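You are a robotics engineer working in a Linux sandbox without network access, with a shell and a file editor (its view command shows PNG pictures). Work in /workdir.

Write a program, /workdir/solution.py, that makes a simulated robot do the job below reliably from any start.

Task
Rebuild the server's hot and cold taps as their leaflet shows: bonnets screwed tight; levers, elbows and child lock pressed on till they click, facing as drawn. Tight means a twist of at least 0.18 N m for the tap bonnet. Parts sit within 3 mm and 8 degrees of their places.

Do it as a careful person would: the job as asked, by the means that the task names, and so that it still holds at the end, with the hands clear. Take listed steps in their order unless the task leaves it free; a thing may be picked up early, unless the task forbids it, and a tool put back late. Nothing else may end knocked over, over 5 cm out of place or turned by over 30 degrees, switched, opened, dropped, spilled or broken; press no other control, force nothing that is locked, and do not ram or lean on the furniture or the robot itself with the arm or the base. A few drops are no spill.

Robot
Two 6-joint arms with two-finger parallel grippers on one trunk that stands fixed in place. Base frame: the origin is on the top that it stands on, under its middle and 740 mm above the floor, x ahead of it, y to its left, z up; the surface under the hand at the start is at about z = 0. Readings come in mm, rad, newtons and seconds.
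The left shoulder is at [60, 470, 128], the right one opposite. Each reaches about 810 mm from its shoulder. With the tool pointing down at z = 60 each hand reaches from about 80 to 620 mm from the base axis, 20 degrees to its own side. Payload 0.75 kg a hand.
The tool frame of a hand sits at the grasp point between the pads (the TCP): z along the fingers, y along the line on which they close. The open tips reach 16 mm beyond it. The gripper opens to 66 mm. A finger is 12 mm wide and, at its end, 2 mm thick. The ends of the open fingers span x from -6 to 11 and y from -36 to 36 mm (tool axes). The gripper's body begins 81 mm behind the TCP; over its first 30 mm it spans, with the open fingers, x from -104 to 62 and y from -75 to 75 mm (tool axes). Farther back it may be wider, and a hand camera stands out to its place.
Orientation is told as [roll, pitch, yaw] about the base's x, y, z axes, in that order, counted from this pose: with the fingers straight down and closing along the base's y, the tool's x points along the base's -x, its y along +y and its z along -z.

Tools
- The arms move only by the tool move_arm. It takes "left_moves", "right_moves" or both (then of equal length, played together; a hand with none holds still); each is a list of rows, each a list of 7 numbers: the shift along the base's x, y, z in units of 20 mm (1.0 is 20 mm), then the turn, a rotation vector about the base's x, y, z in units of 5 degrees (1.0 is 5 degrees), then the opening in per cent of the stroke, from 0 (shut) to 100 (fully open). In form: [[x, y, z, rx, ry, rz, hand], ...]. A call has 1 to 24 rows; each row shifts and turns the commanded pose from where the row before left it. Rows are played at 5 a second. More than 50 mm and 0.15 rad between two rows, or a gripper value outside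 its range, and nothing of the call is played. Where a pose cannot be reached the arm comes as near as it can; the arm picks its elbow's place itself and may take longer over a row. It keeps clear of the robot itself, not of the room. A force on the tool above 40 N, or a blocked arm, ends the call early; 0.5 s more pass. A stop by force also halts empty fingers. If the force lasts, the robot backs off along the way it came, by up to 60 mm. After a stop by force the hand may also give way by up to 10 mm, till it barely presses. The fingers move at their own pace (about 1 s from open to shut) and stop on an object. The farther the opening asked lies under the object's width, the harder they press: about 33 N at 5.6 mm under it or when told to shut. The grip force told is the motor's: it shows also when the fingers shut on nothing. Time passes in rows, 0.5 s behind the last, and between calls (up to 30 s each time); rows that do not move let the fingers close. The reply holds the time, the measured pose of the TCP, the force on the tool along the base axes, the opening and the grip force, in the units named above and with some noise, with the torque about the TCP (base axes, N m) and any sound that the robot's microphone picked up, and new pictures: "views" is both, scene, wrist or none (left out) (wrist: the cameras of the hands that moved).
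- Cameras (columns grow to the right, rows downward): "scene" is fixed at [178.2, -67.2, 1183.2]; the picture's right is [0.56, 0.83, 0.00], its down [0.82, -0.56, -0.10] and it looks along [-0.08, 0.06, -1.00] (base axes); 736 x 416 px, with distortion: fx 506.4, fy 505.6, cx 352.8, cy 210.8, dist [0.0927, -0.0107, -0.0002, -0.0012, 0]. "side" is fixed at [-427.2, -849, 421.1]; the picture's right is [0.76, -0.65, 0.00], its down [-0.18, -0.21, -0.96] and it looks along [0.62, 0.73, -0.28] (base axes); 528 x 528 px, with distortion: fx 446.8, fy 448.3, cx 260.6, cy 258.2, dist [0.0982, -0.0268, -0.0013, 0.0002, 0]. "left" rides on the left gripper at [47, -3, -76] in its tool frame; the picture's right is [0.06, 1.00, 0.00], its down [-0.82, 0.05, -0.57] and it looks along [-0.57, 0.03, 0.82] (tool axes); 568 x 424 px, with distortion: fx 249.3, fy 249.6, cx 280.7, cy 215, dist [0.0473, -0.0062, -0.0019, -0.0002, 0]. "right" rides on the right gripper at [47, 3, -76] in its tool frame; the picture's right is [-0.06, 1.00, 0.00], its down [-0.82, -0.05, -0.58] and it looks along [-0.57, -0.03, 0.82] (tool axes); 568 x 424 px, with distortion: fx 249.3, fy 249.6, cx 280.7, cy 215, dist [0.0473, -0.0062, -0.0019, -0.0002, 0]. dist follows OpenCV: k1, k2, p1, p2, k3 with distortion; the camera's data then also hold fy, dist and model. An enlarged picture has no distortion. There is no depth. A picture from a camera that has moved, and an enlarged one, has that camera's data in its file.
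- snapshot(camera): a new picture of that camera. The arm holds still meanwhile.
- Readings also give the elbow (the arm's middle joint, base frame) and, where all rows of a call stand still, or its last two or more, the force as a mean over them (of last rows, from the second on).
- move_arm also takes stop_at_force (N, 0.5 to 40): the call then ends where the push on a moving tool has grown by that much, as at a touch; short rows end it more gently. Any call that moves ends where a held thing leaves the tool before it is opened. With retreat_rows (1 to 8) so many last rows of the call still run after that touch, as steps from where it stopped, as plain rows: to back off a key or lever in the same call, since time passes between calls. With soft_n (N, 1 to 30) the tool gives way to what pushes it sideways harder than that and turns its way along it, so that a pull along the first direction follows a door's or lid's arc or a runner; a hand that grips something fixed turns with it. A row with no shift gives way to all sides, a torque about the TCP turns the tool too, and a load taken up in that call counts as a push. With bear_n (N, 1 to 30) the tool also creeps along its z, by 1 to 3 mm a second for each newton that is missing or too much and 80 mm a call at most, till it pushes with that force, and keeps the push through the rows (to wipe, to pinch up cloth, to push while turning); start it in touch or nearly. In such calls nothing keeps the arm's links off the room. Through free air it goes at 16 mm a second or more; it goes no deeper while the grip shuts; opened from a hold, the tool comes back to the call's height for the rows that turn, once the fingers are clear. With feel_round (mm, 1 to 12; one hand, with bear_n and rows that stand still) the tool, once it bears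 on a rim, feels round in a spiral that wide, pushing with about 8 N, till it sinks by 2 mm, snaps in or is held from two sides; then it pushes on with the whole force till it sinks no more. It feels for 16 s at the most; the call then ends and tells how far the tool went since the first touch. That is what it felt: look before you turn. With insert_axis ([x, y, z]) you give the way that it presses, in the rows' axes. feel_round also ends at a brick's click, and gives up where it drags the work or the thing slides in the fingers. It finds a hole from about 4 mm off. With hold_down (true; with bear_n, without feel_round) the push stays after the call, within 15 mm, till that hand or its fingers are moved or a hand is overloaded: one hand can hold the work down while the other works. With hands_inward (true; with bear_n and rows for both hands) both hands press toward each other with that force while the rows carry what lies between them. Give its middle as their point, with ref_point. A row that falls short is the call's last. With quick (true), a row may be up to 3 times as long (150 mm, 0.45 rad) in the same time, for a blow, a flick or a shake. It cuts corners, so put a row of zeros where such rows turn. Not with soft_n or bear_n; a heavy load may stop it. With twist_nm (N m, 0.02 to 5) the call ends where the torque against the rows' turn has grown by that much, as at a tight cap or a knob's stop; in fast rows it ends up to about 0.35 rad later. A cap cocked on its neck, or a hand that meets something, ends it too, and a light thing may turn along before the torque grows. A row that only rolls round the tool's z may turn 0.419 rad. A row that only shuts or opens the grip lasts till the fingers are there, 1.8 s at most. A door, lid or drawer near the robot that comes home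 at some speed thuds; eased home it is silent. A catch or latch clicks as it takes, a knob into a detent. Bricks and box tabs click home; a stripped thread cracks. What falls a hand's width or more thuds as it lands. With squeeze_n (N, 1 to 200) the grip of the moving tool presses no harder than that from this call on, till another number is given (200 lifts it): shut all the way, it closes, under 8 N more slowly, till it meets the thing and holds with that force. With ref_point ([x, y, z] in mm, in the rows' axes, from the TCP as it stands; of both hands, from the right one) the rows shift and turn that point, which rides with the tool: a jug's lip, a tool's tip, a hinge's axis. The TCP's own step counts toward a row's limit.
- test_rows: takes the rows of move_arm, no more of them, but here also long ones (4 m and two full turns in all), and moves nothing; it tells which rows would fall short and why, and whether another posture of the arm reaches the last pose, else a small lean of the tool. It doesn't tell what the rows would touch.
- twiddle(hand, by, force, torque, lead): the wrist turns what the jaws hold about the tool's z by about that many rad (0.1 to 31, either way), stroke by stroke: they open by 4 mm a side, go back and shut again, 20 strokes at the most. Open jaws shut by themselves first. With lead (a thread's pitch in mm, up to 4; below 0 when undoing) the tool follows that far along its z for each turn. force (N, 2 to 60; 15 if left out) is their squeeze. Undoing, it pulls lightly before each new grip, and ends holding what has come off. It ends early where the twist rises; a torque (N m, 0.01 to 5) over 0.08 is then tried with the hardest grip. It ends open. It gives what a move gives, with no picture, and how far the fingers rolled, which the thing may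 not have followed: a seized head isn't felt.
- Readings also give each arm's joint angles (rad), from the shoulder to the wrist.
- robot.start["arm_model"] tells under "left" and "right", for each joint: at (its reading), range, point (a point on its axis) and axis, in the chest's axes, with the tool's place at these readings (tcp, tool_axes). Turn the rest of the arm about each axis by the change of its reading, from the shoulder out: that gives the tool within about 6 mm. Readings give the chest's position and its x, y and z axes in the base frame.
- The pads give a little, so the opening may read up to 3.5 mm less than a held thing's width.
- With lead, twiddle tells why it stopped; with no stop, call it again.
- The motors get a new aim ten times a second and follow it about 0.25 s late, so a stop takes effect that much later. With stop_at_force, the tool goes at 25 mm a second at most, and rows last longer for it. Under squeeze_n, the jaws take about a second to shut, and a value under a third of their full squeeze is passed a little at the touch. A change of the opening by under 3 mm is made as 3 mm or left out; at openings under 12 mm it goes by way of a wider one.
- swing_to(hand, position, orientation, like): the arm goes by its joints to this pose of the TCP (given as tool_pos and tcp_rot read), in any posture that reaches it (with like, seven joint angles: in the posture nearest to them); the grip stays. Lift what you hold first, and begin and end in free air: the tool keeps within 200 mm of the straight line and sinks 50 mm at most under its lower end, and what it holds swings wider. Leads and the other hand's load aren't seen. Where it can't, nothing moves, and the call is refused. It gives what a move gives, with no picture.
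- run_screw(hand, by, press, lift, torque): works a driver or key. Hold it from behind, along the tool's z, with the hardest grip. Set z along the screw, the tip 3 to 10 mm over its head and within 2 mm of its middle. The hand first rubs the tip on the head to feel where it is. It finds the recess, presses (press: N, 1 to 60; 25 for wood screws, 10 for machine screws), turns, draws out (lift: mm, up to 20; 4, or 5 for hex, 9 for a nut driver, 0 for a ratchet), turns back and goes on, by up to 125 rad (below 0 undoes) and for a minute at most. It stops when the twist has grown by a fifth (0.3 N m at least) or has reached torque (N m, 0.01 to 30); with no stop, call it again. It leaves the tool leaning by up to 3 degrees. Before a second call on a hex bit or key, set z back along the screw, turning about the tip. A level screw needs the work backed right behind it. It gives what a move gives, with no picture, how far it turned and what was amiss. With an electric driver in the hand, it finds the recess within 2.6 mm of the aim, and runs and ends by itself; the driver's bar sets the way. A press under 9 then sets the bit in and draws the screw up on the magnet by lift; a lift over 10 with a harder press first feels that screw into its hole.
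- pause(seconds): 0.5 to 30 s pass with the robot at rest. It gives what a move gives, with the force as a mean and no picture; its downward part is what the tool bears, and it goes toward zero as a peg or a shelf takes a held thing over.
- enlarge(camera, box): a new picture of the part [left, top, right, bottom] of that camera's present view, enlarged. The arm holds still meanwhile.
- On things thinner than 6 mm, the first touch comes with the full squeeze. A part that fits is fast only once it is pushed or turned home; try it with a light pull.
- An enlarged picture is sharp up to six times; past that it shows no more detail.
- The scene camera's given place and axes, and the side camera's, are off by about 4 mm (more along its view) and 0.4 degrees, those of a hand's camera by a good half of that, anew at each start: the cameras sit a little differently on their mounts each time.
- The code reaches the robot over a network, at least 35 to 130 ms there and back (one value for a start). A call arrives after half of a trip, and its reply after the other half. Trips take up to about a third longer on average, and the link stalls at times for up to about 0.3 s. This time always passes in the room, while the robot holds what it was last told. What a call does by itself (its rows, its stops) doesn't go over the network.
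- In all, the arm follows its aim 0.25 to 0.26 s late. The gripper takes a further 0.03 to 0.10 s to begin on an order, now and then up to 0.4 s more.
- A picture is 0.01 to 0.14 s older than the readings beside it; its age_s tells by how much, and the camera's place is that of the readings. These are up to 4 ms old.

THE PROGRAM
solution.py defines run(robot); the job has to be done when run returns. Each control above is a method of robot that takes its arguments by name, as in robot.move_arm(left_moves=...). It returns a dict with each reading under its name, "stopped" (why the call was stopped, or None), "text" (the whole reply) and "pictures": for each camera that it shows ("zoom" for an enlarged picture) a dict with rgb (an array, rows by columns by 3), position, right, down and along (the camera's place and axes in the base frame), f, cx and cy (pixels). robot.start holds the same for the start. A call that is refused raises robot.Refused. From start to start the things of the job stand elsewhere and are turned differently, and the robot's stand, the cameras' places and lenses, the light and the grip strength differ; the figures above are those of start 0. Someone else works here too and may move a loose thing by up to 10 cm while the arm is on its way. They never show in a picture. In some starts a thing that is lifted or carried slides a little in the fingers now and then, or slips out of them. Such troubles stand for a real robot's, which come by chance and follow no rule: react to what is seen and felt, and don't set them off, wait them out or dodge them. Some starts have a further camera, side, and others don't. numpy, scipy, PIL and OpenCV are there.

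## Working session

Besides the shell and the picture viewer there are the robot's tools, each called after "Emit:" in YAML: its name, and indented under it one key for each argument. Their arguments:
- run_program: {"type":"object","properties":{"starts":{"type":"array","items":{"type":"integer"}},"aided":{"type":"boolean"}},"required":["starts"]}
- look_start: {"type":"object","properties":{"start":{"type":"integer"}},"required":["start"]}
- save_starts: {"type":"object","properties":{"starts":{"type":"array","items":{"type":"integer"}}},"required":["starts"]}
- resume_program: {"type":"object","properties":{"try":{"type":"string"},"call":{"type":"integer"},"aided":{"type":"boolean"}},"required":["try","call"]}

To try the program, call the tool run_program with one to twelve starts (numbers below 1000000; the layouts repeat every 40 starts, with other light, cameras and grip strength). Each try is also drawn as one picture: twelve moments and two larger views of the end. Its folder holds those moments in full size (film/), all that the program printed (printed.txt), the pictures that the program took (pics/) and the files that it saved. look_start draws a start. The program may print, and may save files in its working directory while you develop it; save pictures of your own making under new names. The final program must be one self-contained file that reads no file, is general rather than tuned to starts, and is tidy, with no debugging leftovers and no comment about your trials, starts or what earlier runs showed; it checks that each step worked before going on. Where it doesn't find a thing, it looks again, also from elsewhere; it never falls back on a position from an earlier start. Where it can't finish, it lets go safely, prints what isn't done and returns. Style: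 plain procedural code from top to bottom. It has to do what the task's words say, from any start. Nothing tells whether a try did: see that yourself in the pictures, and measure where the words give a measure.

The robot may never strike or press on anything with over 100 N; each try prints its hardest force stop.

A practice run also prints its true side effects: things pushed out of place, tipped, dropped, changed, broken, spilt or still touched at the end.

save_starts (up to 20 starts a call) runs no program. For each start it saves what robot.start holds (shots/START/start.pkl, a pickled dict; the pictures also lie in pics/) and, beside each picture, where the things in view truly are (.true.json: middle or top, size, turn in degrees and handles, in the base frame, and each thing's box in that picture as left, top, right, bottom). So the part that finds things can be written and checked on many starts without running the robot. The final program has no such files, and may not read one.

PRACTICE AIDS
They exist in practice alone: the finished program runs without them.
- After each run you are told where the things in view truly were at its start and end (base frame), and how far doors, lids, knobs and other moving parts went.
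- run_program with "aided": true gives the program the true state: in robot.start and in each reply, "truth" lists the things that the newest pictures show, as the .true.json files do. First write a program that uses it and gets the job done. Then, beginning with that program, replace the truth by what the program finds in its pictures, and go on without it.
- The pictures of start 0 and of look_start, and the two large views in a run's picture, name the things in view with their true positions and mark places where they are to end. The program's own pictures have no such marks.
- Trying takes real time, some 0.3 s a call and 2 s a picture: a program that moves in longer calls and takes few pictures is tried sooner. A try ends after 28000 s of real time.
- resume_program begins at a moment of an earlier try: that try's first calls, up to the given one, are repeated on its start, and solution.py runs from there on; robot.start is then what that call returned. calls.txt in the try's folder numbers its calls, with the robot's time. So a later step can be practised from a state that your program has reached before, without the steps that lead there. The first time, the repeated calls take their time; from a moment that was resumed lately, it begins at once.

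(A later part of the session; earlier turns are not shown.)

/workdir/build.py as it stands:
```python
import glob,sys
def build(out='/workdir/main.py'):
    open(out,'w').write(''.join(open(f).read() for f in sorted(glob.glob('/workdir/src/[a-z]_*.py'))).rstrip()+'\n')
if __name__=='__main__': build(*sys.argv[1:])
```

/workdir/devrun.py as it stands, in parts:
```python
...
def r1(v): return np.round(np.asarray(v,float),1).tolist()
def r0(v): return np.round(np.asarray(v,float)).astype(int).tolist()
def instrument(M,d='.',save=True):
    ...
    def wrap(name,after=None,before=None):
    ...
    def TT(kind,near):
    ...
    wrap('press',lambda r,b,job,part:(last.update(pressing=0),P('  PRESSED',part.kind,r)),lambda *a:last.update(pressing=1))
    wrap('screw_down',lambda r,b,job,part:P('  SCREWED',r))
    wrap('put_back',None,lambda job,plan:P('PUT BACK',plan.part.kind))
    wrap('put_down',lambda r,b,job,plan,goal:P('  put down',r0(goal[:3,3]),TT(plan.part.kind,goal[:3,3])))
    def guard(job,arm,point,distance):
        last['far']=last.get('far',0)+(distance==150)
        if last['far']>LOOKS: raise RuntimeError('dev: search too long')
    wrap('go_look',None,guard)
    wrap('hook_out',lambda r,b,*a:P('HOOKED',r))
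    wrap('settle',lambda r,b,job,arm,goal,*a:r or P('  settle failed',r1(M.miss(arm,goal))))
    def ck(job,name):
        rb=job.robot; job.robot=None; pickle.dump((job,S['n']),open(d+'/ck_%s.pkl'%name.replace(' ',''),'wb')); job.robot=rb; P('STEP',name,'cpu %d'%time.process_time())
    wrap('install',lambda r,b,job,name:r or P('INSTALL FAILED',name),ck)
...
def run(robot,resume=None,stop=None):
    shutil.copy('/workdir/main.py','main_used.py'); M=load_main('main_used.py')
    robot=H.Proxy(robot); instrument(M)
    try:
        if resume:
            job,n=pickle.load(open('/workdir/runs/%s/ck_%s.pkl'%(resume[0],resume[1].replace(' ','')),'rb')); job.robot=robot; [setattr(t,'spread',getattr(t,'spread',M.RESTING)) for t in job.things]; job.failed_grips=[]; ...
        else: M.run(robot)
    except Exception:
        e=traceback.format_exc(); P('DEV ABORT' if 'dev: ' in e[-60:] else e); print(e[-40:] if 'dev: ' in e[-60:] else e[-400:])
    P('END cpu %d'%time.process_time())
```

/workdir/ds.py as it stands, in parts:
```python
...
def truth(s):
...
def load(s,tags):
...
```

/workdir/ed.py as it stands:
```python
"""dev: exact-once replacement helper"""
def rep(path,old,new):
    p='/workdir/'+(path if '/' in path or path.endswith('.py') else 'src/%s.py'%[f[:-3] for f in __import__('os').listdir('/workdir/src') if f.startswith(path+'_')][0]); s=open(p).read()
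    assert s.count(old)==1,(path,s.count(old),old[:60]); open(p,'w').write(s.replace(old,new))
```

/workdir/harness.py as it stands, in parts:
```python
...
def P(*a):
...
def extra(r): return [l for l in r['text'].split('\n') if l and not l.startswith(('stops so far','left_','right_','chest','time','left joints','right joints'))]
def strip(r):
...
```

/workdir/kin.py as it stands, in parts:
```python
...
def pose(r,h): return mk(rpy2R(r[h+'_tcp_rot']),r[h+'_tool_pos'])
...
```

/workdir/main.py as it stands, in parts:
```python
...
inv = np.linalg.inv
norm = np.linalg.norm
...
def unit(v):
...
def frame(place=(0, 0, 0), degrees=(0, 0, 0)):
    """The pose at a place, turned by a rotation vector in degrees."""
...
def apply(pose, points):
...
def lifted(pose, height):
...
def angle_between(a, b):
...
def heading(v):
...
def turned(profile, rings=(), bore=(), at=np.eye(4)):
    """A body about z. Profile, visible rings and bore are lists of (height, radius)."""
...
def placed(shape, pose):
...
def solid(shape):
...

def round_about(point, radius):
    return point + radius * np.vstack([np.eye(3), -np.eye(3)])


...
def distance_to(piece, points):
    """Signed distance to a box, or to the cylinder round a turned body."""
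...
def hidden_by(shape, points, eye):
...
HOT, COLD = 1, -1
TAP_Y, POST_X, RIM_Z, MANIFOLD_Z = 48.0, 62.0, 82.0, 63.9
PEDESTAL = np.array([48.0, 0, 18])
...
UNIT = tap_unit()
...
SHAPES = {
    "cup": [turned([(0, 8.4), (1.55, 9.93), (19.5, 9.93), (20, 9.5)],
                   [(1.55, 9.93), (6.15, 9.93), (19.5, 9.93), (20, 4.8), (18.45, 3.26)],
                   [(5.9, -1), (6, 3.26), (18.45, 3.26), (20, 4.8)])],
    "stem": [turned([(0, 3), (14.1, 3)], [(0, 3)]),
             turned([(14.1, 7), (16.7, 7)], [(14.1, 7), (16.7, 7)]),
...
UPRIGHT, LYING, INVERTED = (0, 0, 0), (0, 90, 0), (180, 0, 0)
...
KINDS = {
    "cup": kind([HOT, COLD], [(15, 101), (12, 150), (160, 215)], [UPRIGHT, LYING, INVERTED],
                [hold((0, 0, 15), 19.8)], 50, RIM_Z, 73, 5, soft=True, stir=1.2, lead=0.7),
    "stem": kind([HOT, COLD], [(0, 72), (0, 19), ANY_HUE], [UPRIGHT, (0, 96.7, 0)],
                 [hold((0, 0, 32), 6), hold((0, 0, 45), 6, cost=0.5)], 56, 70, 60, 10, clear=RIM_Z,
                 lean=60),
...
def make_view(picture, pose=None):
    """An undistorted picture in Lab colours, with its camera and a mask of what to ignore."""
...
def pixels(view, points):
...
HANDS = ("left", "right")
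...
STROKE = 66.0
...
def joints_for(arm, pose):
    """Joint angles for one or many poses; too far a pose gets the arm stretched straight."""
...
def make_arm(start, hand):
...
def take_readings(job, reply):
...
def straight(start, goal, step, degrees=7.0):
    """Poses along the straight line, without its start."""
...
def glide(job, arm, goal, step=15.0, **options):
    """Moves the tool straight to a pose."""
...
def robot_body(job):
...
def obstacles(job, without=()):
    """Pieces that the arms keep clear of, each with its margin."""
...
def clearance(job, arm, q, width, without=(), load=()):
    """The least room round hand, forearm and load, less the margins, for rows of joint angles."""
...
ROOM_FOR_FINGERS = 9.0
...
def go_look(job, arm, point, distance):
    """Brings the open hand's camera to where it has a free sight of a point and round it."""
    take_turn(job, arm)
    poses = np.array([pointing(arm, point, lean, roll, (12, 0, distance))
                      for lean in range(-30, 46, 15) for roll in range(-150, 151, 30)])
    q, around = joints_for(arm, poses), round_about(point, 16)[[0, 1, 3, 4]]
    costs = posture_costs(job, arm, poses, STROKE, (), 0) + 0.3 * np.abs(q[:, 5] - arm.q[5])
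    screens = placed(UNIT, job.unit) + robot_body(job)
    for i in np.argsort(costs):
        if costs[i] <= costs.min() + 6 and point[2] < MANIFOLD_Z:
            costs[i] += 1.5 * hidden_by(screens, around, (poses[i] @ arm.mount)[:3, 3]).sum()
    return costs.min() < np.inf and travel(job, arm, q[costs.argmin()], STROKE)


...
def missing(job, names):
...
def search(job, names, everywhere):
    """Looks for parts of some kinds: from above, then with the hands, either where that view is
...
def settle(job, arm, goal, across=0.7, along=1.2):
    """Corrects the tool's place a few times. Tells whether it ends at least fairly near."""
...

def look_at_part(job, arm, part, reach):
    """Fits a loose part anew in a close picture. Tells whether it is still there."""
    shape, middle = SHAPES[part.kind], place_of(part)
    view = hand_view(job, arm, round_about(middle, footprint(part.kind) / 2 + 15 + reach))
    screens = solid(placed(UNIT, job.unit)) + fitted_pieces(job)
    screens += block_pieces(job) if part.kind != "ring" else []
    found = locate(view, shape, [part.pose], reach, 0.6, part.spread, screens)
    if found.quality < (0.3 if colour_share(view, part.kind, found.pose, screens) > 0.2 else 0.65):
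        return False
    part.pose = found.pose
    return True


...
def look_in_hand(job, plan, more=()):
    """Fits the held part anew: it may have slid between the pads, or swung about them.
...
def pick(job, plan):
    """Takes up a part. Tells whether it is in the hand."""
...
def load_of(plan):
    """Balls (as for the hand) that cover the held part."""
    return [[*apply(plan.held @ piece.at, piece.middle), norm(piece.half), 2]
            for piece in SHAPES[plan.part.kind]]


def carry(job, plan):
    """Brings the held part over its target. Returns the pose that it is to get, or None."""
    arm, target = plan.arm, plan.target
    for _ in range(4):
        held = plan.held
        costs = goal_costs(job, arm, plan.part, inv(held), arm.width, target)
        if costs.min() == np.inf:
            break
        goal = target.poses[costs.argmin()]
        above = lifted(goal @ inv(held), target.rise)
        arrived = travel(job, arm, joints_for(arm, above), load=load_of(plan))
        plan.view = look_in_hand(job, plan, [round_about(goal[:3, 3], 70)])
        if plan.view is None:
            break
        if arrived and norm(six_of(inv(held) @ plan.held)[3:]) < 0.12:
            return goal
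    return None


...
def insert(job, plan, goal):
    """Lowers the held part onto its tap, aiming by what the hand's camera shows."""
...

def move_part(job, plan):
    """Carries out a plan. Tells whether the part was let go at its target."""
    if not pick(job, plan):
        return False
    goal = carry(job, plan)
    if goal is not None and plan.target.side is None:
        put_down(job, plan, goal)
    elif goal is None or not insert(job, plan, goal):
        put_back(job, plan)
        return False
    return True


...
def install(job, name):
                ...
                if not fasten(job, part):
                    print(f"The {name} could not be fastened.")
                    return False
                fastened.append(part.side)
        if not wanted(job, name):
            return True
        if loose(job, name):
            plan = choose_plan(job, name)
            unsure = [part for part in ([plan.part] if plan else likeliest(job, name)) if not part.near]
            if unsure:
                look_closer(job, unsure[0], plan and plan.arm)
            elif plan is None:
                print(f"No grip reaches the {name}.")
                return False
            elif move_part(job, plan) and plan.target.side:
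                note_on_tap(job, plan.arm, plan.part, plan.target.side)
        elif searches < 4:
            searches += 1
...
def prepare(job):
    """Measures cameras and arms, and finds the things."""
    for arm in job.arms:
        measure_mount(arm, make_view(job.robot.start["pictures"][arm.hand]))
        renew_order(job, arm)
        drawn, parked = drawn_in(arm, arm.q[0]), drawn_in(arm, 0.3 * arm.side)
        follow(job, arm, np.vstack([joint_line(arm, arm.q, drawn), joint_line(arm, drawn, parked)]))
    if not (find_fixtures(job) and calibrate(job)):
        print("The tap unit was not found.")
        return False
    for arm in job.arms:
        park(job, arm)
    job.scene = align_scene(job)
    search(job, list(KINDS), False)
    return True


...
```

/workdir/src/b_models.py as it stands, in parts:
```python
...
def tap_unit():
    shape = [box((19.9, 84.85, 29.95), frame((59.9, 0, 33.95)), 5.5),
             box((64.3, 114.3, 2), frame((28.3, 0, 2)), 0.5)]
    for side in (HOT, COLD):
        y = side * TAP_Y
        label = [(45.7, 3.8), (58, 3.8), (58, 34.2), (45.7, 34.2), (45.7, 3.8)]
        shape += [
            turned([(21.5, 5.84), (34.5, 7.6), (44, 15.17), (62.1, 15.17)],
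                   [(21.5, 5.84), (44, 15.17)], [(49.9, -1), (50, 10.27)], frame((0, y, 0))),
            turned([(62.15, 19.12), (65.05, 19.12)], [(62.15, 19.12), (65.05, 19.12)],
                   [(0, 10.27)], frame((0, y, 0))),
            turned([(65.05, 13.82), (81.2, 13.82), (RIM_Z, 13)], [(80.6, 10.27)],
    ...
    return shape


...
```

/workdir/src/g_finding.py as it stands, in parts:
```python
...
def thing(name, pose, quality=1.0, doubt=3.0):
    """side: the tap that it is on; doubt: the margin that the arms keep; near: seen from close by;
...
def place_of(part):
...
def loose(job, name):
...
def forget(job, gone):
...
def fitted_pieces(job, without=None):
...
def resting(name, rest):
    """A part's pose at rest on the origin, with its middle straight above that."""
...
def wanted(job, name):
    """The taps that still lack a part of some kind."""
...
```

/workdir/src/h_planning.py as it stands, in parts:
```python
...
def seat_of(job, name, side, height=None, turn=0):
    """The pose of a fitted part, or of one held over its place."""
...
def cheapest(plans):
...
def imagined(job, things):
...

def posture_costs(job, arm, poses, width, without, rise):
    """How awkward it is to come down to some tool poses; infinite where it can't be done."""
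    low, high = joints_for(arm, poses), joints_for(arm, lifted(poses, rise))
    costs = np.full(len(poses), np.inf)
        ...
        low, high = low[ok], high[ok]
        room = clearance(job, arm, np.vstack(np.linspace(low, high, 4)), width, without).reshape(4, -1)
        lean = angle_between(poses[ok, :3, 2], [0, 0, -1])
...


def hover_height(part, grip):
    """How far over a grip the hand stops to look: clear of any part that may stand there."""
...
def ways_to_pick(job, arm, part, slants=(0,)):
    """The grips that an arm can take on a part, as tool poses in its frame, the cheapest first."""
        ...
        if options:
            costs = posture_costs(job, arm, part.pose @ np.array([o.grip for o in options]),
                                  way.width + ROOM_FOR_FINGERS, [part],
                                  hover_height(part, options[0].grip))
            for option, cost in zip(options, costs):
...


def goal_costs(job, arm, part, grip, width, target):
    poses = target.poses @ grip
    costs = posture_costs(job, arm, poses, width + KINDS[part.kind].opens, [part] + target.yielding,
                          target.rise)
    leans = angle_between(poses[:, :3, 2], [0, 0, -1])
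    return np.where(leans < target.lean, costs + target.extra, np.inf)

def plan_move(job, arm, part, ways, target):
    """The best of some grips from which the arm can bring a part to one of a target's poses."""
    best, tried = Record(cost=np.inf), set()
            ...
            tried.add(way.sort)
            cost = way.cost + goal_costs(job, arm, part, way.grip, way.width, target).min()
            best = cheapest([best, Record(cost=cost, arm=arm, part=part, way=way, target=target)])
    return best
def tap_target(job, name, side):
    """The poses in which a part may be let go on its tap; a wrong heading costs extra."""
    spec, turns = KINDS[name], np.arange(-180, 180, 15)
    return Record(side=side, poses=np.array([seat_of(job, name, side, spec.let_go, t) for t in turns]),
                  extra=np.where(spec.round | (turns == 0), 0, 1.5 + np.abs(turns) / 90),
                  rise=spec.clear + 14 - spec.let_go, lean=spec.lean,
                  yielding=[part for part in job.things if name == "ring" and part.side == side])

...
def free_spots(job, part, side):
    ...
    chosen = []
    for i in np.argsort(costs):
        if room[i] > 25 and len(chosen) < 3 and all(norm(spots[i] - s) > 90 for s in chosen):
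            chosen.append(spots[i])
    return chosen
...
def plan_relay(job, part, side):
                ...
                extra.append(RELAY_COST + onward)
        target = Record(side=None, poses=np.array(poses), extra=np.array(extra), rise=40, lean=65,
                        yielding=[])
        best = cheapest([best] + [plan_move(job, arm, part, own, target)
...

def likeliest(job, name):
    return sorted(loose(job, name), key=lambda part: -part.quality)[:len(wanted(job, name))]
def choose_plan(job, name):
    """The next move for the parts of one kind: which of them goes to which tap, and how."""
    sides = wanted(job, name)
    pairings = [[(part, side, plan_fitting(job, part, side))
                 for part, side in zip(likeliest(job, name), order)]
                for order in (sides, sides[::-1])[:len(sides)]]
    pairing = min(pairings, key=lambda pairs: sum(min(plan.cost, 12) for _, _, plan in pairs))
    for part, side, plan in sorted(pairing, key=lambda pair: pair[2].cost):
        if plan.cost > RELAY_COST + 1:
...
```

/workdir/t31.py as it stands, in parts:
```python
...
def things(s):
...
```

```bash
cd /workdir && python - <<'E'
import pickle,numpy as np
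from ds import *
np.set_printoptions(precision=1,suppress=True)
fp=pickle.load(open('tmp/fixposes.pkl','rb')); print(type(fp),len(fp)); k=list(fp)[0] if isinstance(fp,dict) else 0; print(k,fp[k])
for s in (212,226):
    job=pickle.load(open('tmp/things%d.pkl'%s,'rb')); print('unit',job.unit[:3,3],fp[s%40] if not hasattr(fp[s%40],'shape') else fp[s%40][:3,3] if fp[s%40].ndim==2 else fp[s%40])
    T=truth(s)
    for p in job.things:
        if p.quality<.6 and p.kind!='block': continue
        t=min([t for t in T if t['kind']==p.kind] or [None],key=lambda t:0 if t is None else norm(np.array(t['centre'])-place_of(p)))
        if t and p.kind in('elbow','red lever','blue lever','block','leaflet','spring'): print(p.kind,place_of(p),p.pose[:3,3],'x',round(heading(p.pose[:3,0])),'z',round(heading(p.pose[:3,2])),p.pose[2,1].round(1),t['centre'],t['yaw'],t['tilt'])
E
```

```text
<class 'dict'> 40
0 [[  1.    0.   -0.  190.3]
 [ -0.    1.   -0.   38.6]
 [  0.    0.    1.    0.5]
 [  0.    0.    0.    1. ]]
unit [244.5 -11.6  -0. ] [243.   -7.4   0.1]
leaflet [ 480.  -115.7  132. ] [ 404.5 -107.    -0. ] x -7 z 144 -0.0 [497.0, -117.0, 133.0] -96.0 0
blue lever [ 96.5 315.1   9.5] [104.9 296.5   0.2] x -66 z 158 0.0 [94.0, 319.0, 10.0] -156.0 0
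elbow [135.7  59.5   9.9] [152.1  52.5  10.9] x 100 z -170 -1.0 [134.0, 63.0, 8.0] 100.0 90
elbow [ 157.9 -228.3   10. ] [ 163.5 -245.2   10.9] x 51 z 141 -1.0 [156.0, -228.0, 8.0] 51.0 90
red lever [148.8 -70.8  13. ] [139.3 -88.9   0.1] x -118 z 167 0.0 [146.0, -69.0, 13.0] 152.0 0
spring [272.5   6.8  11.3] [272.5   6.8   3.4] x 0 z -80 0.0 [270.0, 9.0, 12.0] 53.0 0
spring [ 202.4 -372.4    7.1] [ 202.4 -372.3   -0.8] x 0 z -36 0.0 [201.0, -371.0, 8.0] -116.0 0
unit [348.6  91.3   0. ] [342.   94.2  -0.4]
block [462.1 318.2   8.5] [462.1 318.2  -0.5] x 69 z 78 -0.0 [456.0, 318.0, 10.0] -111.0 0
blue lever [237.9 172.    9.5] [236.3 151.7   0.1] x -95 z -127 0.0 [231.0, 172.0, 10.0] 176.0 0
block [ 416.9 -188.4    8.6] [ 416.9 -188.4   -0.4] x -99 z -55 -0.0 [456.0, 318.0, 10.0] -111.0 0
elbow [473.8  -4.1   9.9] [473.4 -21.8  10.9] x 32 z 122 -1.0 [470.0, -6.0, 8.0] 32.0 90
red lever [ 279.  -164.3   13. ] [ 275.4 -144.2    0.1] x 100 z 149 -0.0 [272.0, -165.0, 13.0] 10.0 0
spring [297.2  89.9   6.5] [289.4  89.4   6.5] x -175 z 3 -0.0 [290.0, 86.0, 6.0] 85.0 90
spring [307.5 -69.1   7. ] [307.5 -69.1  -0.8] x 0 z 121 -0.0 [300.0, -71.0, 8.0] 98.0 0
```

```bash
cd /workdir && cat > t41.py <<'E'
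"""offline planner test on all 40 layouts, from the true places"""
from ds import *
import time,sys,os
from multiprocessing import Pool
fp=pickle.load(open('tmp/fixposes.pkl','rb'))
def build(s):
    st=pickle.load(open('shots/%d/start.pkl'%s,'rb'))
    job=Record(robot=None,arms=[make_arm(st,h) for h in HANDS],unit=frame(np.r_[fp[s][:2,3],0]),things=[],scene=None,dropped=set(),found_empty=[],failed_grips=[],clicks=0)
    take_readings(job,st)
    for t in truth(s):
        k=t['kind']; c=np.array(t['centre']); yaw=t['yaw']; floor=4.0*(distance_to(placed(UNIT[1:2],job.unit)[0],np.r_[c[:2],2])<0)
        if k=='block': continue
        if k=='leaflet': job.things.append(thing(k,frame(c*[1,1,0],(0,0,yaw+90))@frame((-93,0,0)),doubt=10)); continue
        rest=UPRIGHT; turn=yaw+90
        if k=='elbow' and t['tilt']>45: rest,turn=(-90,0,5.3),yaw
        elif t['tilt']>45: rest=LYING
        if k=='ring':
            floor=18; job.things.append(thing('block',frame(c*[1,1,0],(0,0,yaw+180))@frame(-PEDESTAL*[1,1,0]),doubt=.5))
        p=thing(k,frame((*c[:2],floor),(0,0,turn))@resting(k,rest)); p.near=True; job.things.append(p)
    return job
def one(s):
    job=build(s); t0=time.process_time(); out=[]
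    n={k:len(loose(job,k)) for k in KINDS}; lack=[k for k in KINDS if n[k]<len(KINDS[k].sides)]
    for name in KINDS:
        o=name+':'
        for k in range(8):
            if not wanted(job,name) or not loose(job,name): break
            pl=choose_plan(job,name)
            if pl is None: o+=' NOPLAN%s'%[apply(inv(job.unit),place_of(p)).round().astype(int).tolist() for p in loose(job,name)]; forget(job,loose(job,name)); break
            c=goal_costs(job,pl.arm,pl.part,pl.way.grip,pl.way.width,pl.target); g=pl.target.poses[c.argmin()]
            l=[int(angle_between((T@pl.way.grip)[:3,2],[0,0,-1])) for T in (pl.part.pose,g)]
            q=joints_for(pl.arm,pl.part.pose@pl.way.grip); room=clearance(job,pl.arm,q[None],pl.way.width+ROOM_FOR_FINGERS,[pl.part])[0]
            o+=' %s%.1f%s(%d,%d%s%s%s)'%('' if pl.target.side else 'R',pl.cost,'h%d'%pl.way.sort[0] if pl.way.sort[0] else '',*l,'t' if pl.target.side and pl.target.extra[c.argmin()] else '',' s%d'%pl.way.sort[2] if pl.way.sort[2] else '',' room%.1f@%s'%(room,apply(inv(job.unit),place_of(pl.part))[:2].round().astype(int).tolist()) if room<0.3 else '')
            if pl.target.side: pl.part.side=pl.target.side; pl.part.pose=seat_of(job,name,pl.part.side,71 if name=='bonnet' else None); pl.part.doubt=0.5
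            else: pl.part.pose=g
        out.append(o)
    return '%d %ds '%(s,time.process_time()-t0)+' | '.join(out)+(' | lack %s'%lack if lack else '')
if __name__=='__main__':
  with Pool(2) as p:
    for r in p.imap(one,[int(a) for a in sys.argv[1:]] or range(40)): print(r,flush=True)
E
cat > t41s.py <<'E'
import re
for l in open('/workdir/tmp/t41.out'):
    s=l.split()[0]; parts=l.split(' ',2)[2].split(' | '); o=[]
    for p in parts:
        cs=[float(x) for x in re.findall(r' R?(\d+\.\d)',p)]
        if 'NOPLAN' in p or 'lack' in p or 'room' in p or (cs and max(cs)>(19 if 'elbow' in p else 6)) or len(cs)>6: o.append(p.strip())
    if o: print(s,l.split()[1],' | '.join(o).replace(', ',','))
E
(timeout 1500 python -u t41.py > tmp/t41.out 2>&1 &) ; sleep 570; wc -l tmp/t41.out
```

```text
32 tmp/t41.out
```

```bash
cd /workdir && while pgrep -f t41.py >/dev/null; do sleep 5; done; wc -l tmp/t41.out; python t41s.py
```

```text
40 tmp/t41.out
4 55s stem: 0.2(0,0) 4.9h1(29,29 room-0.3@[64,-91]) | elbow: R17.0h1(5,5) R11.0h1(45,45) 0.3(0,0) R19.6h2(2,2) R11.1h1(37,52) 0.4(0,0)
6 30s spring: 0.4(0,0) 7.4(0,0 room-1.5@[-27,-384])
10 21s spring: 0.9(7,7) NOPLAN[[1,60,11]]
12 38s spring: 0.6(7,7) NOPLAN[[27,16,11]] | lock: R13.1(9,9 s-10 room-1.3@[12,-355]) 0.5(0,0)
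14 45s stem: 0.1(0,0) R8.3h1(12,12 s-10 room0.0@[33,19]) 0.2(0,0)
16 47s elbow: R13.7h1(45,45) 0.3(0,0) R27.1h1(23,23) R17.0h2(5,5) R11.0h1(45,45) 0.5(0,0)
22 36s spring: 0.6(7,7) R10.5(0,0) 6.5(29,59)
24 30s red lever: R9.2(0,0 room-1.1@[164,-298]) 0.4(0,0)
26 51s elbow: R22.8h2(20,20) R11.2h1(45,45) 0.2(0,0) R22.1h2(13,13 s10) R11.8h1(30,59) 0.4(7,7)
28 51s lock: NOPLAN[[-40,-381,7]]
29 32s elbow: R11.1h1(45,45) 0.4(0,0) R19.3h2(17,17) R11.3h1(45,45) 0.4(0,0)
32 44s spring: 0.4(0,0) 7.1(0,0 room-1.5@[51,-378]) | elbow: R11.2h1(45,45) 0.4(0,0) R19.4h2(17,17) R11.3h1(45,45) 0.3(0,0)
34 42s spring: 0.4(0,0) NOPLAN[[30,-1,11]]
35 25s spring: 0.4(0,0) R15.2(21,21 s20 room0.1@[30,75]) 0.4(0,0)
36 38s lock: NOPLAN[[19,-410,7]]
39 43s stem: 0.2(0,0) 7.6(14,14 room-1.3@[85,1])
```

```bash
cd /workdir && sed -i "s/frame(c\*\[1,1,0\],(0,0,yaw+180))/frame(c*[1,1,0],(0,0,yaw+180*(c[1]>job.unit[1,3])))/" t41.py && timeout 400 python -u t41.py 6 12 24 28 32 36 > tmp/t41.out; python t41s.py; python - <<'E'
import json,glob,cv2,pickle,numpy as np
fp=pickle.load(open('/workdir/tmp/fixposes.pkl','rb')); print(fp[10][:3,3])
ims=[]
for f in sorted(glob.glob('/workdir/shots/10/pics/*.true.json')):
    for t in json.load(open(f))['things']:
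        if 'spring' in t['name']:
            print(f[-22:],t)
            if abs(t['centre'][0]-fp[10][0,3])<20 and abs(t['centre'][1]-fp[10][1,3]-60)<20:
                im=cv2.imread(f.replace('.true.json','.png')); b=t['box']; cx,cy=(b[0]+b[2])//2,(b[1]+b[3])//2
                im=cv2.copyMakeBorder(im,50,50,50,50,0); ims.append(cv2.resize(im[cy:cy+100,cx:cx+100],None,fx=4,fy=4,interpolation=cv2.INTER_CUBIC))
cv2.imwrite('/workdir/tmp/a.png',np.hstack(ims))
E
```

```text
12 45s spring: 0.6(7,7) NOPLAN[[27,16,11]]
32 43s elbow: R11.2h1(45,45) 0.4(0,0) R19.4h2(17,17) R11.3h1(45,45) 0.4(0,0)
[ 2.88937774e+02 -4.90205900e+01  2.19960028e-01]
ics/000_left.true.json {'name': 'valve spring', 'centre': [290.0, 11.0, 12.0], 'size': [14.0, 14.0, 16.0], 'yaw': 98.0, 'tilt': 0, 'foot_top_z': [4.0, 20.0], 'box': [163, 1, 183, 21]}
ics/000_left.true.json {'name': 'valve spring', 'centre': [113.0, -324.0, 8.0], 'size': [14.0, 14.0, 16.0], 'yaw': 80.0, 'tilt': 0, 'foot_top_z': [0.0, 16.0]}
cs/000_right.true.json {'name': 'valve spring', 'centre': [290.0, 11.0, 12.0], 'size': [14.0, 14.0, 16.0], 'yaw': 98.0, 'tilt': 0, 'foot_top_z': [4.0, 20.0]}Traceback (most recent call last):
  File "<stdin>", line 9, in <module>
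KeyError: 'box'
```

View /workdir/tmp/a.png

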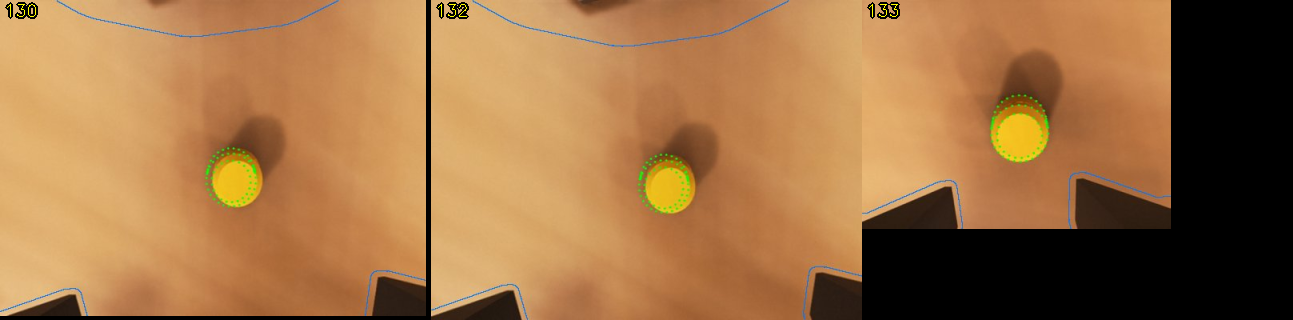

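```bash
cd /workdir && python - <<'E'
import json,glob,cv2,pickle,numpy as np
from ds import *
st=pickle.load(open('shots/10/start.pkl','rb')); ims=[]
for c,p in st['pictures'].items():
    v=make_view(p); u=pixels(v,np.array([290,11,12.])); print(c,u)
    if (u>-20).all() and (u<np.array(v.size)+20).all():
        im=cv2.copyMakeBorder(np.ascontiguousarray(v.rgb[:,:,::-1]),80,80,80,80,0); cx,cy=(u+80).astype(int); im=cv2.resize(im[cy-50:cy+50,cx-50:cx+50],None,fx=4,fy=4,interpolation=cv2.INTER_CUBIC); cv2.circle(im,(200,200),30,(0,255,0),1); ims.append(im)
cv2.imwrite('/workdir/tmp/a.png',np.hstack(ims))
E
```

```text
scene [359.04 164.82]
right [454.32  62.02]
left [189.05  32.04]
side [218.07 307.56]
```

View /workdir/tmp/a.png

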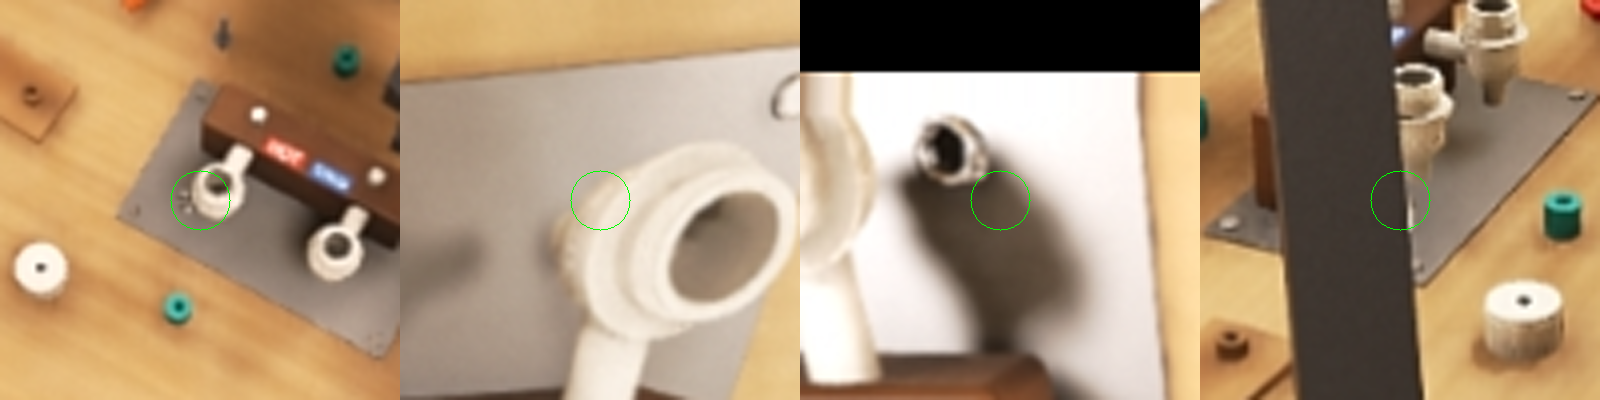

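```bash
cd /workdir && python - <<'E'
from ed import rep
# tap body in two pieces, so that the room under it counts
rep('b','''            turned([(21.5, 5.84), (34.5, 7.6), (44, 15.17), (62.1, 15.17)],
                   [(21.5, 5.84), (44, 15.17)], [(49.9, -1), (50, 10.27)], frame((0, y, 0))),''',
'''            turned([(21.5, 5.84), (34.5, 7.6)], [(21.5, 5.84)], (), frame((0, y, 0))),
            turned([(34.5, 7.6), (44, 15.17), (62.1, 15.17)], [(44, 15.17)],
                   [(49.9, -1), (50, 10.27)], frame((0, y, 0))),''')
rep('a','''def round_about(point, radius):''','''def covering_balls(shape, margin):
    """Balls (x, y, z, radius, margin) in a row along each piece."""
    balls = []
    for piece in solid(shape):
        wide = piece.half[0] if piece.form == "turned" else norm(piece.half[:2])
        count = int(piece.half[2] / wide) + 1
        step = piece.half[2] / count
        for z in step * np.arange(1 - count, count, 2):
            balls.append([*apply(piece.at, piece.middle + [0, 0, z]), np.hypot(wide, step), margin])
    return balls


def round_about(point, radius):''')
rep('j','''    """Balls (as for the hand) that cover the held part."""
    return [[*apply(plan.held @ piece.at, piece.middle), norm(piece.half), 2]
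            for piece in SHAPES[plan.part.kind]]''','''    return covering_balls(placed(SHAPES[plan.part.kind], plan.held), 3)''')
rep('h','''def posture_costs(job, arm, poses, width, without, rise):
    """How awkward it is to come down to some tool poses; infinite where it can't be done."""
    low, high = joints_for(arm, poses), joints_for(arm, lifted(poses, rise))''',
'''def posture_costs(job, arm, poses, starts, width, without=(), load=()):
    """How awkward it is to come down to some tool poses; infinite where it can't be done."""
    low, high = joints_for(arm, poses), joints_for(arm, starts)''')
rep('h','''        room = clearance(job, arm, np.vstack(np.linspace(low, high, 4)), width, without).reshape(4, -1)''',
'''        room = clearance(job, arm, np.vstack(np.linspace(low, high, 4)), width, without, load)
        room = room.reshape(4, -1)''')
rep('h','''            costs = posture_costs(job, arm, part.pose @ np.array([o.grip for o in options]),
                                  way.width + ROOM_FOR_FINGERS, [part],
                                  hover_height(part, options[0].grip))''',
'''            poses = part.pose @ np.array([option.grip for option in options])
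            costs = posture_costs(job, arm, poses, lifted(poses, hover_height(part, options[0].grip)),
                                  way.width + ROOM_FOR_FINGERS, [part])''')
rep('h','''    costs = posture_costs(job, arm, poses, width + KINDS[part.kind].opens, [part] + target.yielding,
                          target.rise)
''','''    if target.hooked:
        load = covering_balls(placed(SHAPES[part.kind], inv(grip)), 0.5)
        costs = posture_costs(job, arm, poses, target.above @ grip, width, [part, target.hooked], load)
        for i in np.flatnonzero(costs < costs.min() + 3):
            costs[i] += 3 * hidden_share(job, place_of(target.hooked), 5, poses[i] @ arm.mount)
        costs[costs >= np.sort(costs)[0] + 3] = np.inf
    else:
        costs = posture_costs(job, arm, poses, target.above @ grip, width + KINDS[part.kind].opens,
                              [part] + target.yielding)
''')
rep('h','''def goal_costs(job''','''def hidden_share(job, point, radius, camera):
    """How much of the place round a point the unit or the robot's body hides from a camera."""
    screens = placed(UNIT, job.unit) + robot_body(job)
    return hidden_by(screens, round_about(point, radius)[[0, 1, 3, 4]], camera[:3, 3]).mean()


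def target_of(poses, above, extra, lean=65, side=None, yielding=(), hooked=None):
    """Poses to which a part may be brought, those from which it comes, and their extra costs.
    lean: the most that the tool may lean; side: the tap; yielding: things that may be brushed;
    hooked: the spring into which a stem is put."""
    return Record(poses=poses, above=above, extra=np.array(extra), lean=lean, side=side,
                  yielding=list(yielding), hooked=hooked)


def goal_costs(job''')
rep('h','''    return Record(side=side, poses=np.array([seat_of(job, name, side, spec.let_go, t) for t in turns]),
                  extra=np.where(spec.round | (turns == 0), 0, 1.5 + np.abs(turns) / 90),
                  rise=spec.clear + 14 - spec.let_go, lean=spec.lean,
                  yielding=[part for part in job.things if name == "ring" and part.side == side])''',
'''    poses = np.array([seat_of(job, name, side, spec.let_go, turn) for turn in turns])
    return target_of(poses, lifted(poses, spec.clear + 14 - spec.let_go),
                     np.where(spec.round | (turns == 0), 0, 1.5 + np.abs(turns) / 90), spec.lean, side,
                     [part for part in job.things if name == "ring" and part.side == side])''')
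rep('h','''        target = Record(side=None, poses=np.array(poses), extra=np.array(extra), rise=40, lean=65,
                        yielding=[])''','''        target = target_of(np.array(poses), lifted(np.array(poses), 40), extra)''')
rep('h','''def likeliest(job, name):''','''def shut_in(job, spring):
    """Whether a spring stands under a tap, or so near the unit that the fingers hardly get at it."""
    if spring.pose[2, 2] < 0.9:
        return False
    way_up = place_of(spring) + np.outer(np.arange(10, 70, 5), [0, 0, 1])
    stems = [thing("stem", seat_of(job, "stem", side), doubt=0.5) for side in (HOT, COLD)]
    ways = [way for arm in job.arms for way in ways_to_pick(imagined(job, stems), arm, spring)]
    return cheapest(ways).cost > 5 or any(distance_to(piece, way_up).min() < 7.5
                                          for piece in solid(placed(UNIT, job.unit)))


def plan_hooking(job, spring):
    """How to put a stem's end into a spring, at a slant where there is no room above it."""
    poses, extra = [], []
    for tilt, way in [(0, 0)] + [(t, w) for t in (12, 24, 34) for w in np.radians(range(0, 360, 30))]:
        slanted = frame(spring.pose[:3, 3] + [0, 0, 12], tilt * np.array([np.cos(way), np.sin(way), 0]))
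        poses += [slanted @ frame((0, 0, tilt / 10 - 6), (0, 0, turn)) for turn in range(0, 360, 30)]
        extra += [tilt / 15] * 12
    target = target_of(np.array(poses), np.array(poses) @ frame((0, 0, 75)), extra, 45, hooked=spring)
    onward = tap_target(job, "stem", wanted(job, "stem")[0])
    return cheapest(
        plan_move(job, arm, stem, [way for way in ways_to_pick(job, arm, stem) if way.sort[0] == 1
                                   and abs(way.sort[1]) < 31], target, onward)
        for stem in likeliest(job, "stem") for arm in job.arms)


def likeliest(job, name):''')
rep('h','''def plan_move(job, arm, part, ways, target):
    """The best of some grips from which the arm can bring a part to one of a target's poses."""''',
'''def plan_move(job, arm, part, ways, target, *further):
    """The best of some grips with which the arm can bring a part to a target, and further ones."""''')
rep('h','''            cost = way.cost + goal_costs(job, arm, part, way.grip, way.width, target).min()
''','''            cost = way.cost + sum(goal_costs(job, arm, part, way.grip, way.width, each).min()
                                  for each in (target, *further))
''')
rep('h','''    sides = wanted(job, name)
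    pairings =''','''    sides = wanted(job, name)
    for spring in likeliest(job, "spring") if name == "stem" else ():
        plan = plan_hooking(job, spring) if shut_in(job, spring) else cheapest([])
        if plan.cost < np.inf:
            return plan
    pairings =''')
rep('i','''    q, around = joints_for(arm, poses), round_about(point, 16)[[0, 1, 3, 4]]
    costs = posture_costs(job, arm, poses, STROKE, (), 0) + 0.3 * np.abs(q[:, 5] - arm.q[5])
    screens = placed(UNIT, job.unit) + robot_body(job)
    for i in np.argsort(costs):
        if costs[i] <= costs.min() + 6 and point[2] < MANIFOLD_Z:
            costs[i] += 1.5 * hidden_by(screens, around, (poses[i] @ arm.mount)[:3, 3]).sum()''',
'''    q = joints_for(arm, poses)
    costs = posture_costs(job, arm, poses, poses, STROKE) + 0.3 * np.abs(q[:, 5] - arm.q[5])
    for i in np.argsort(costs):
        if costs[i] <= costs.min() + 6 and point[2] < MANIFOLD_Z:
            costs[i] += 6 * hidden_share(job, point, 16, poses[i] @ arm.mount)''')
rep('j','''    """Brings the held part over its target. Returns the pose that it is to get, or None."""''',
'''    """Brings the held part over its target. Returns the pose that it is to get, or None."""''')
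rep('j','''        goal = target.poses[costs.argmin()]
        above = lifted(goal @ inv(held), target.rise)''','''        goal, above = target.poses[costs.argmin()], target.above[costs.argmin()] @ inv(held)''')
rep('j','''def look_at_part(job, arm, part, reach):''','''def look_at_part(job, arm, part, reach, in_front=()):''')
rep('j','''    screens = solid(placed(UNIT, job.unit)) + fitted_pieces(job)
    screens += block''','''    screens = solid(placed(UNIT, job.unit)) + fitted_pieces(job) + list(in_front)
    screens += block''')
rep('j','''def move_part(job, plan):
    """Carries out a plan. Tells whether the part was let go at its target."""
    if not pick(job, plan):
        return False
    goal = carry(job, plan)
''','''def way_out(job, plan, spring):
    """The level shift that takes a hooked spring to where there is the most room round it."""
    arm, angles = plan.arm, np.radians(range(0, 360, 10))
    shifts = np.vstack([far * np.c_[np.cos(angles), np.sin(angles), 0 * angles] for far in (30, 45, 60)])
    load = covering_balls(placed(SHAPES["stem"], plan.held), 1.5)
    rooms = [clearance(job, arm, joints_for(arm, straight(arm.pose, frame(shift) @ arm.pose, 5)),
                       arm.width, [spring], load).min() for shift in shifts]
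    free = np.min([distance_to(piece, place_of(spring) + shifts + [0, 0, height])
                   for piece, _ in obstacles(job, [spring]) for height in (30, 60)], 0)
    return shifts[np.argmax(np.minimum(free, 28) + 10 * np.minimum(rooms, 0) - norm(shifts, axis=1) / 20)]


def hook_out(job, plan, goal):
    """Puts the held stem's end into a spring and draws that into the open."""
    arm, spring = plan.arm, plan.target.hooked
    in_spring = inv(frame(spring.pose[:3, 3])) @ goal

    def aim(back):
        return frame(spring.pose[:3, 3]) @ in_spring @ frame((0, 0, back)) @ inv(plan.held)

    found = True
    for back, reach in ((35, 8), (16, 3)):
        glide(job, arm, aim(back), 6)
        found = found and look_in_hand(job, plan) and look_at_part(
            job, arm, spring, reach, placed(SHAPES["stem"], arm.pose @ plan.held))
    if found and settle(job, arm, aim(13), 0.5, 1.5) and glide(job, arm, aim(0), 2):
        shift = way_out(job, plan, spring)
        spring.pose = frame(shift + 2 * unit(shift)) @ spring.pose
        glide(job, arm, aim(0), 2.5)
        spring.pose = frame(-2 * unit(shift)) @ spring.pose
        glide(job, arm, aim(0), 1)
    for back, step in ((16, 2), (75, 8)):
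        glide(job, arm, aim(back), step)
    spring.near = False


def move_part(job, plan):
    """Carries out a plan. Tells whether the part was let go at its target."""
    if not pick(job, plan):
        return False
    goal = carry(job, plan)
    if goal is not None and plan.target.hooked:
        hook_out(job, plan, goal)
        plan.target = tap_target(job, "stem", wanted(job, "stem")[0])
        goal = carry(job, plan)
''')
rep('l','''            unsure = [part for part in ([plan.part] if plan else likeliest(job, name)) if not part.near]
''','''            unsure = [plan.part, plan.target.hooked] if plan else likeliest(job, name)
            unsure = [part for part in unsure if part and not part.near]
''')
rep('l','''    search(job, list(KINDS), False)
''','''    for everywhere in (False, True):
        if missing(job, KINDS):
            search(job, list(KINDS), everywhere)
''')
rep('h','''        for i in np.flatnonzero(costs < costs.min() + 3):
            costs[i] += 3 * hidden_share(job, place_of(target.hooked), 5, poses[i] @ arm.mount)
        costs[costs >= np.sort(costs)[0] + 3] = np.inf
''','''        costs = with_sight(job, costs, poses @ arm.mount, place_of(target.hooked), 5)
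''')
rep('h','''def hidden_share(job, point, radius, camera):
    """How much of the place round a point the unit or the robot's body hides from a camera."""
    screens = placed(UNIT, job.unit) + robot_body(job)
    return hidden_by(screens, round_about(point, radius)[[0, 1, 3, 4]], camera[:3, 3]).mean()
''','''def with_sight(job, costs, cameras, point, radius):
    """Adds to the cheaper costs for what the unit or the robot's body hides round a point."""
    screens, around = placed(UNIT, job.unit) + robot_body(job), round_about(point, radius)[[0, 1, 3, 4]]
    seeing = np.full(len(costs), np.inf)
    for i in np.argsort(costs):
        if costs[i] < seeing.min():
            seeing[i] = costs[i] + 1.5 * hidden_by(screens, around, cameras[i, :3, 3]).sum()
    return seeing
''')
rep('i','''    for i in np.argsort(costs):
        if costs[i] <= costs.min() + 6 and point[2] < MANIFOLD_Z:
            costs[i] += 6 * hidden_share(job, point, 16, poses[i] @ arm.mount)''','''    if point[2] < MANIFOLD_Z:
        costs = with_sight(job, costs, poses @ arm.mount, point, 16)''')
rep('h','''        costs = with_sight(job, costs, poses @ arm.mount, place_of(target.hooked), 5)
''','''        costs = with_sight(job, costs + target.extra, poses @ arm.mount, place_of(target.hooked), 5)
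''')
rep('h','''                              [part] + target.yielding)
    leans = angle_between(poses[:, :3, 2], [0, 0, -1])
    return np.where(leans < target.lean, costs + target.extra, np.inf)''','''                              [part] + target.yielding) + target.extra
    return np.where(angle_between(poses[:, :3, 2], [0, 0, -1]) < target.lean, costs, np.inf)''')
rep('h','extra, 45, hooked=spring)','extra, hooked=spring)')
rep('t41.py','''            if pl.target.side: pl.part.side''','''            if pl.target.hooked:
                sp=pl.target.hooked; pl.held=inv(pl.way.grip); pl.arm.pose=g@pl.way.grip; pl.arm.width=6; forget(job,[pl.part]); sh=way_out(job,pl,sp); job.things.append(pl.part)
                o+=' HOOK room tilt%d %s->%s'%(angle_between(g[:3,2],[0,0,1]),apply(inv(job.unit),place_of(sp)).round()[:2],apply(inv(job.unit),place_of(sp)+sh).round()[:2]); sp.pose=frame(sh)@sp.pose; pl.target.side=wanted(job,'stem')[0]
            if pl.target.side: pl.part.side''')
rep('t41.py','''    for name in KINDS:
        o=name''','''    for name in list(KINDS)[:int(os.environ.get('N',9))]:
        o=name''')
E
python build.py && N=3 timeout 500 python -u t41.py 10 12 34 35 4 5 14 23 27 32 39 22 26 > tmp/t41.out 2>&1; cut -c1-230 tmp/t41.out | sed 's/cup: [^|]*| //'
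```

```text
10 9s stem: R4.0h1(0,24) HOOK room tilt24 [ 1. 60.]->[ 16. 102.] 1.1(22,22) | spring: 0.8(14,14) 0.9(7,7)
12 12s stem: R1.3h1(0,0) HOOK room tilt0 [27. 16.]->[1. 1.] 0.1(0,0) | spring: 0.6(7,7) 7.3(45,45 room-0.1@[1, 1])
34 10s stem: R1.7h1(0,0) HOOK room tilt0 [30. -1.]->[-0. -1.] 0.8(14,14) | spring: 0.4(0,0) 5.9(45,45)
35 6s stem: R1.8h1(7,7) HOOK room tilt0 [30. 75.]->[ 19. 103.] 0.8(14,14) | spring: 0.4(0,0) 0.6(7,7)
4 7s stem: 0.2(0,0) 4.9h1(29,29 room-0.3@[64, -91]) | spring: 0.4(0,0) 0.4(0,0)
5 4s stem: 0.1(0,0) 1.4h1(0,0) | spring: 0.5(7,7) 0.7(7,7)
14 13s stem: 0.1(0,0) R8.3h1(12,12 s-10 room0.0@[33, 19]) 0.2(0,0) | spring: 0.4(0,0) 0.4(0,0)
23 5s stem: 0.1(0,0) 2.0h1(0,0) | spring: 0.4(0,0) 0.4(0,0)
27 4s stem: 0.1(0,0) 0.7(7,7) | spring: 0.4(0,0) 0.5(0,0)
32 5s stem: 0.2(7,7) 0.4(7,7) | spring: 0.4(0,0) 0.4(0,0)
39 4s stem: 0.2(0,0) 7.6(14,14 room-1.3@[85, 1]) | spring: 0.4(0,0) 0.4(0,0)
22 5s stem: 0.1(0,0) 0.3(7,7) | spring: 0.6(7,7) R10.5(0,0) 6.5(29,59)
26 4s stem: 0.1(0,0) 0.1(0,0) | spring: 0.6(7,7) 5.5(44,45)
```

```bash
cd /workdir && python - <<'E'
from ed import rep
rep('j','''    shifts = np.vstack([far * np.c_[np.cos(angles), np.sin(angles), 0 * angles] for far in (30, 45, 60)])
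    load = covering_balls(placed(SHAPES["stem"], plan.held), 1.5)
''','''    shifts = np.vstack([far * np.c_[np.cos(angles), np.sin(angles), 0 * angles] for far in (25, 40, 55)])
    ends, load = place_of(spring) + shifts, covering_balls(placed(SHAPES["stem"], plan.held), 1.5)
''')
rep('j','''    free = np.min([distance_to(piece, place_of(spring) + shifts + [0, 0, height])
                   for piece, _ in obstacles(job, [spring]) for height in (30, 60)], 0)
    return shifts[np.argmax(np.minimum(free, 28) + 10 * np.minimum(rooms, 0) - norm(shifts, axis=1) / 20)]''',
'''    free = np.min([distance_to(piece, ends + [0, 0, height])
                   for piece, _ in obstacles(job, [spring]) for height in (40, 70)], 0)
    plate = placed(UNIT, job.unit)[1]
    on_edge = np.abs((np.abs(apply(inv(plate.at), ends)) - plate.half)[:, :2].max(1)) < 9
    merits = np.minimum(free, 40) + 10 * np.minimum(rooms, 0) - 20 * on_edge - norm(shifts, axis=1) / 10
    return shifts[merits.argmax()]''')
rep('devrun.py',"wrap('hook_out',lambda r,b,*a:P('HOOKED',r))","wrap('hook_out',lambda r,b,job,plan,goal:P('HOOKED',r0(M.place_of(plan.target.hooked)),TT('spring',M.place_of(plan.target.hooked))),lambda job,plan,goal:P('  hook at',r1(M.place_of(plan.target.hooked)),'tilt%d'%M.angle_between(goal[:3,2],[0,0,1]),TT('spring',M.place_of(plan.target.hooked))))")
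rep('devrun.py',"        else: M.run(robot)","""        else:
            if stop:
                inst=M.install
                def upto(job,name):
                    if name==stop:
                        rb=job.robot; job.robot=None; pickle.dump((job,H.STATE['n']),open('ck_%s.pkl'%name.replace(' ',''),'wb')); job.robot=rb; P('STEP',name,'cpu 0'); return False
                    return inst(job,name)
                M.install=upto
            M.run(robot)""")
E
python build.py && N=3 timeout 500 python -u t41.py 10 12 34 35 > tmp/t41.out 2>&1; cut -c1-230 tmp/t41.out | sed 's/cup: [^|]*| //'; cat > solution.py <<'E'
import sys; sys.path.insert(0,'/workdir')
import devrun
def run(robot): devrun.run(robot,None,'bonnet')
E
```

```text
10 9s stem: R4.0h1(0,24) HOOK room tilt24 [ 1. 60.]->[-47.  88.] 1.1(22,22) | spring: 0.4(0,0) 0.9(7,7)
12 10s stem: R1.3h1(0,0) HOOK room tilt0 [27. 16.]->[-25.  -2.] 0.1(0,0) | spring: 0.9(0,0) 1.6(7,7)
34 11s stem: R1.7h1(0,0) HOOK room tilt0 [30. -1.]->[-25.  -1.] 0.8(14,14) | spring: 0.4(0,0) 1.8(14,14)
35 7s stem: R1.8h1(7,7) HOOK room tilt0 [30. 75.]->[ 39. 129.] 0.8(14,14) | spring: 0.3(0,0) 0.4(0,0)
```

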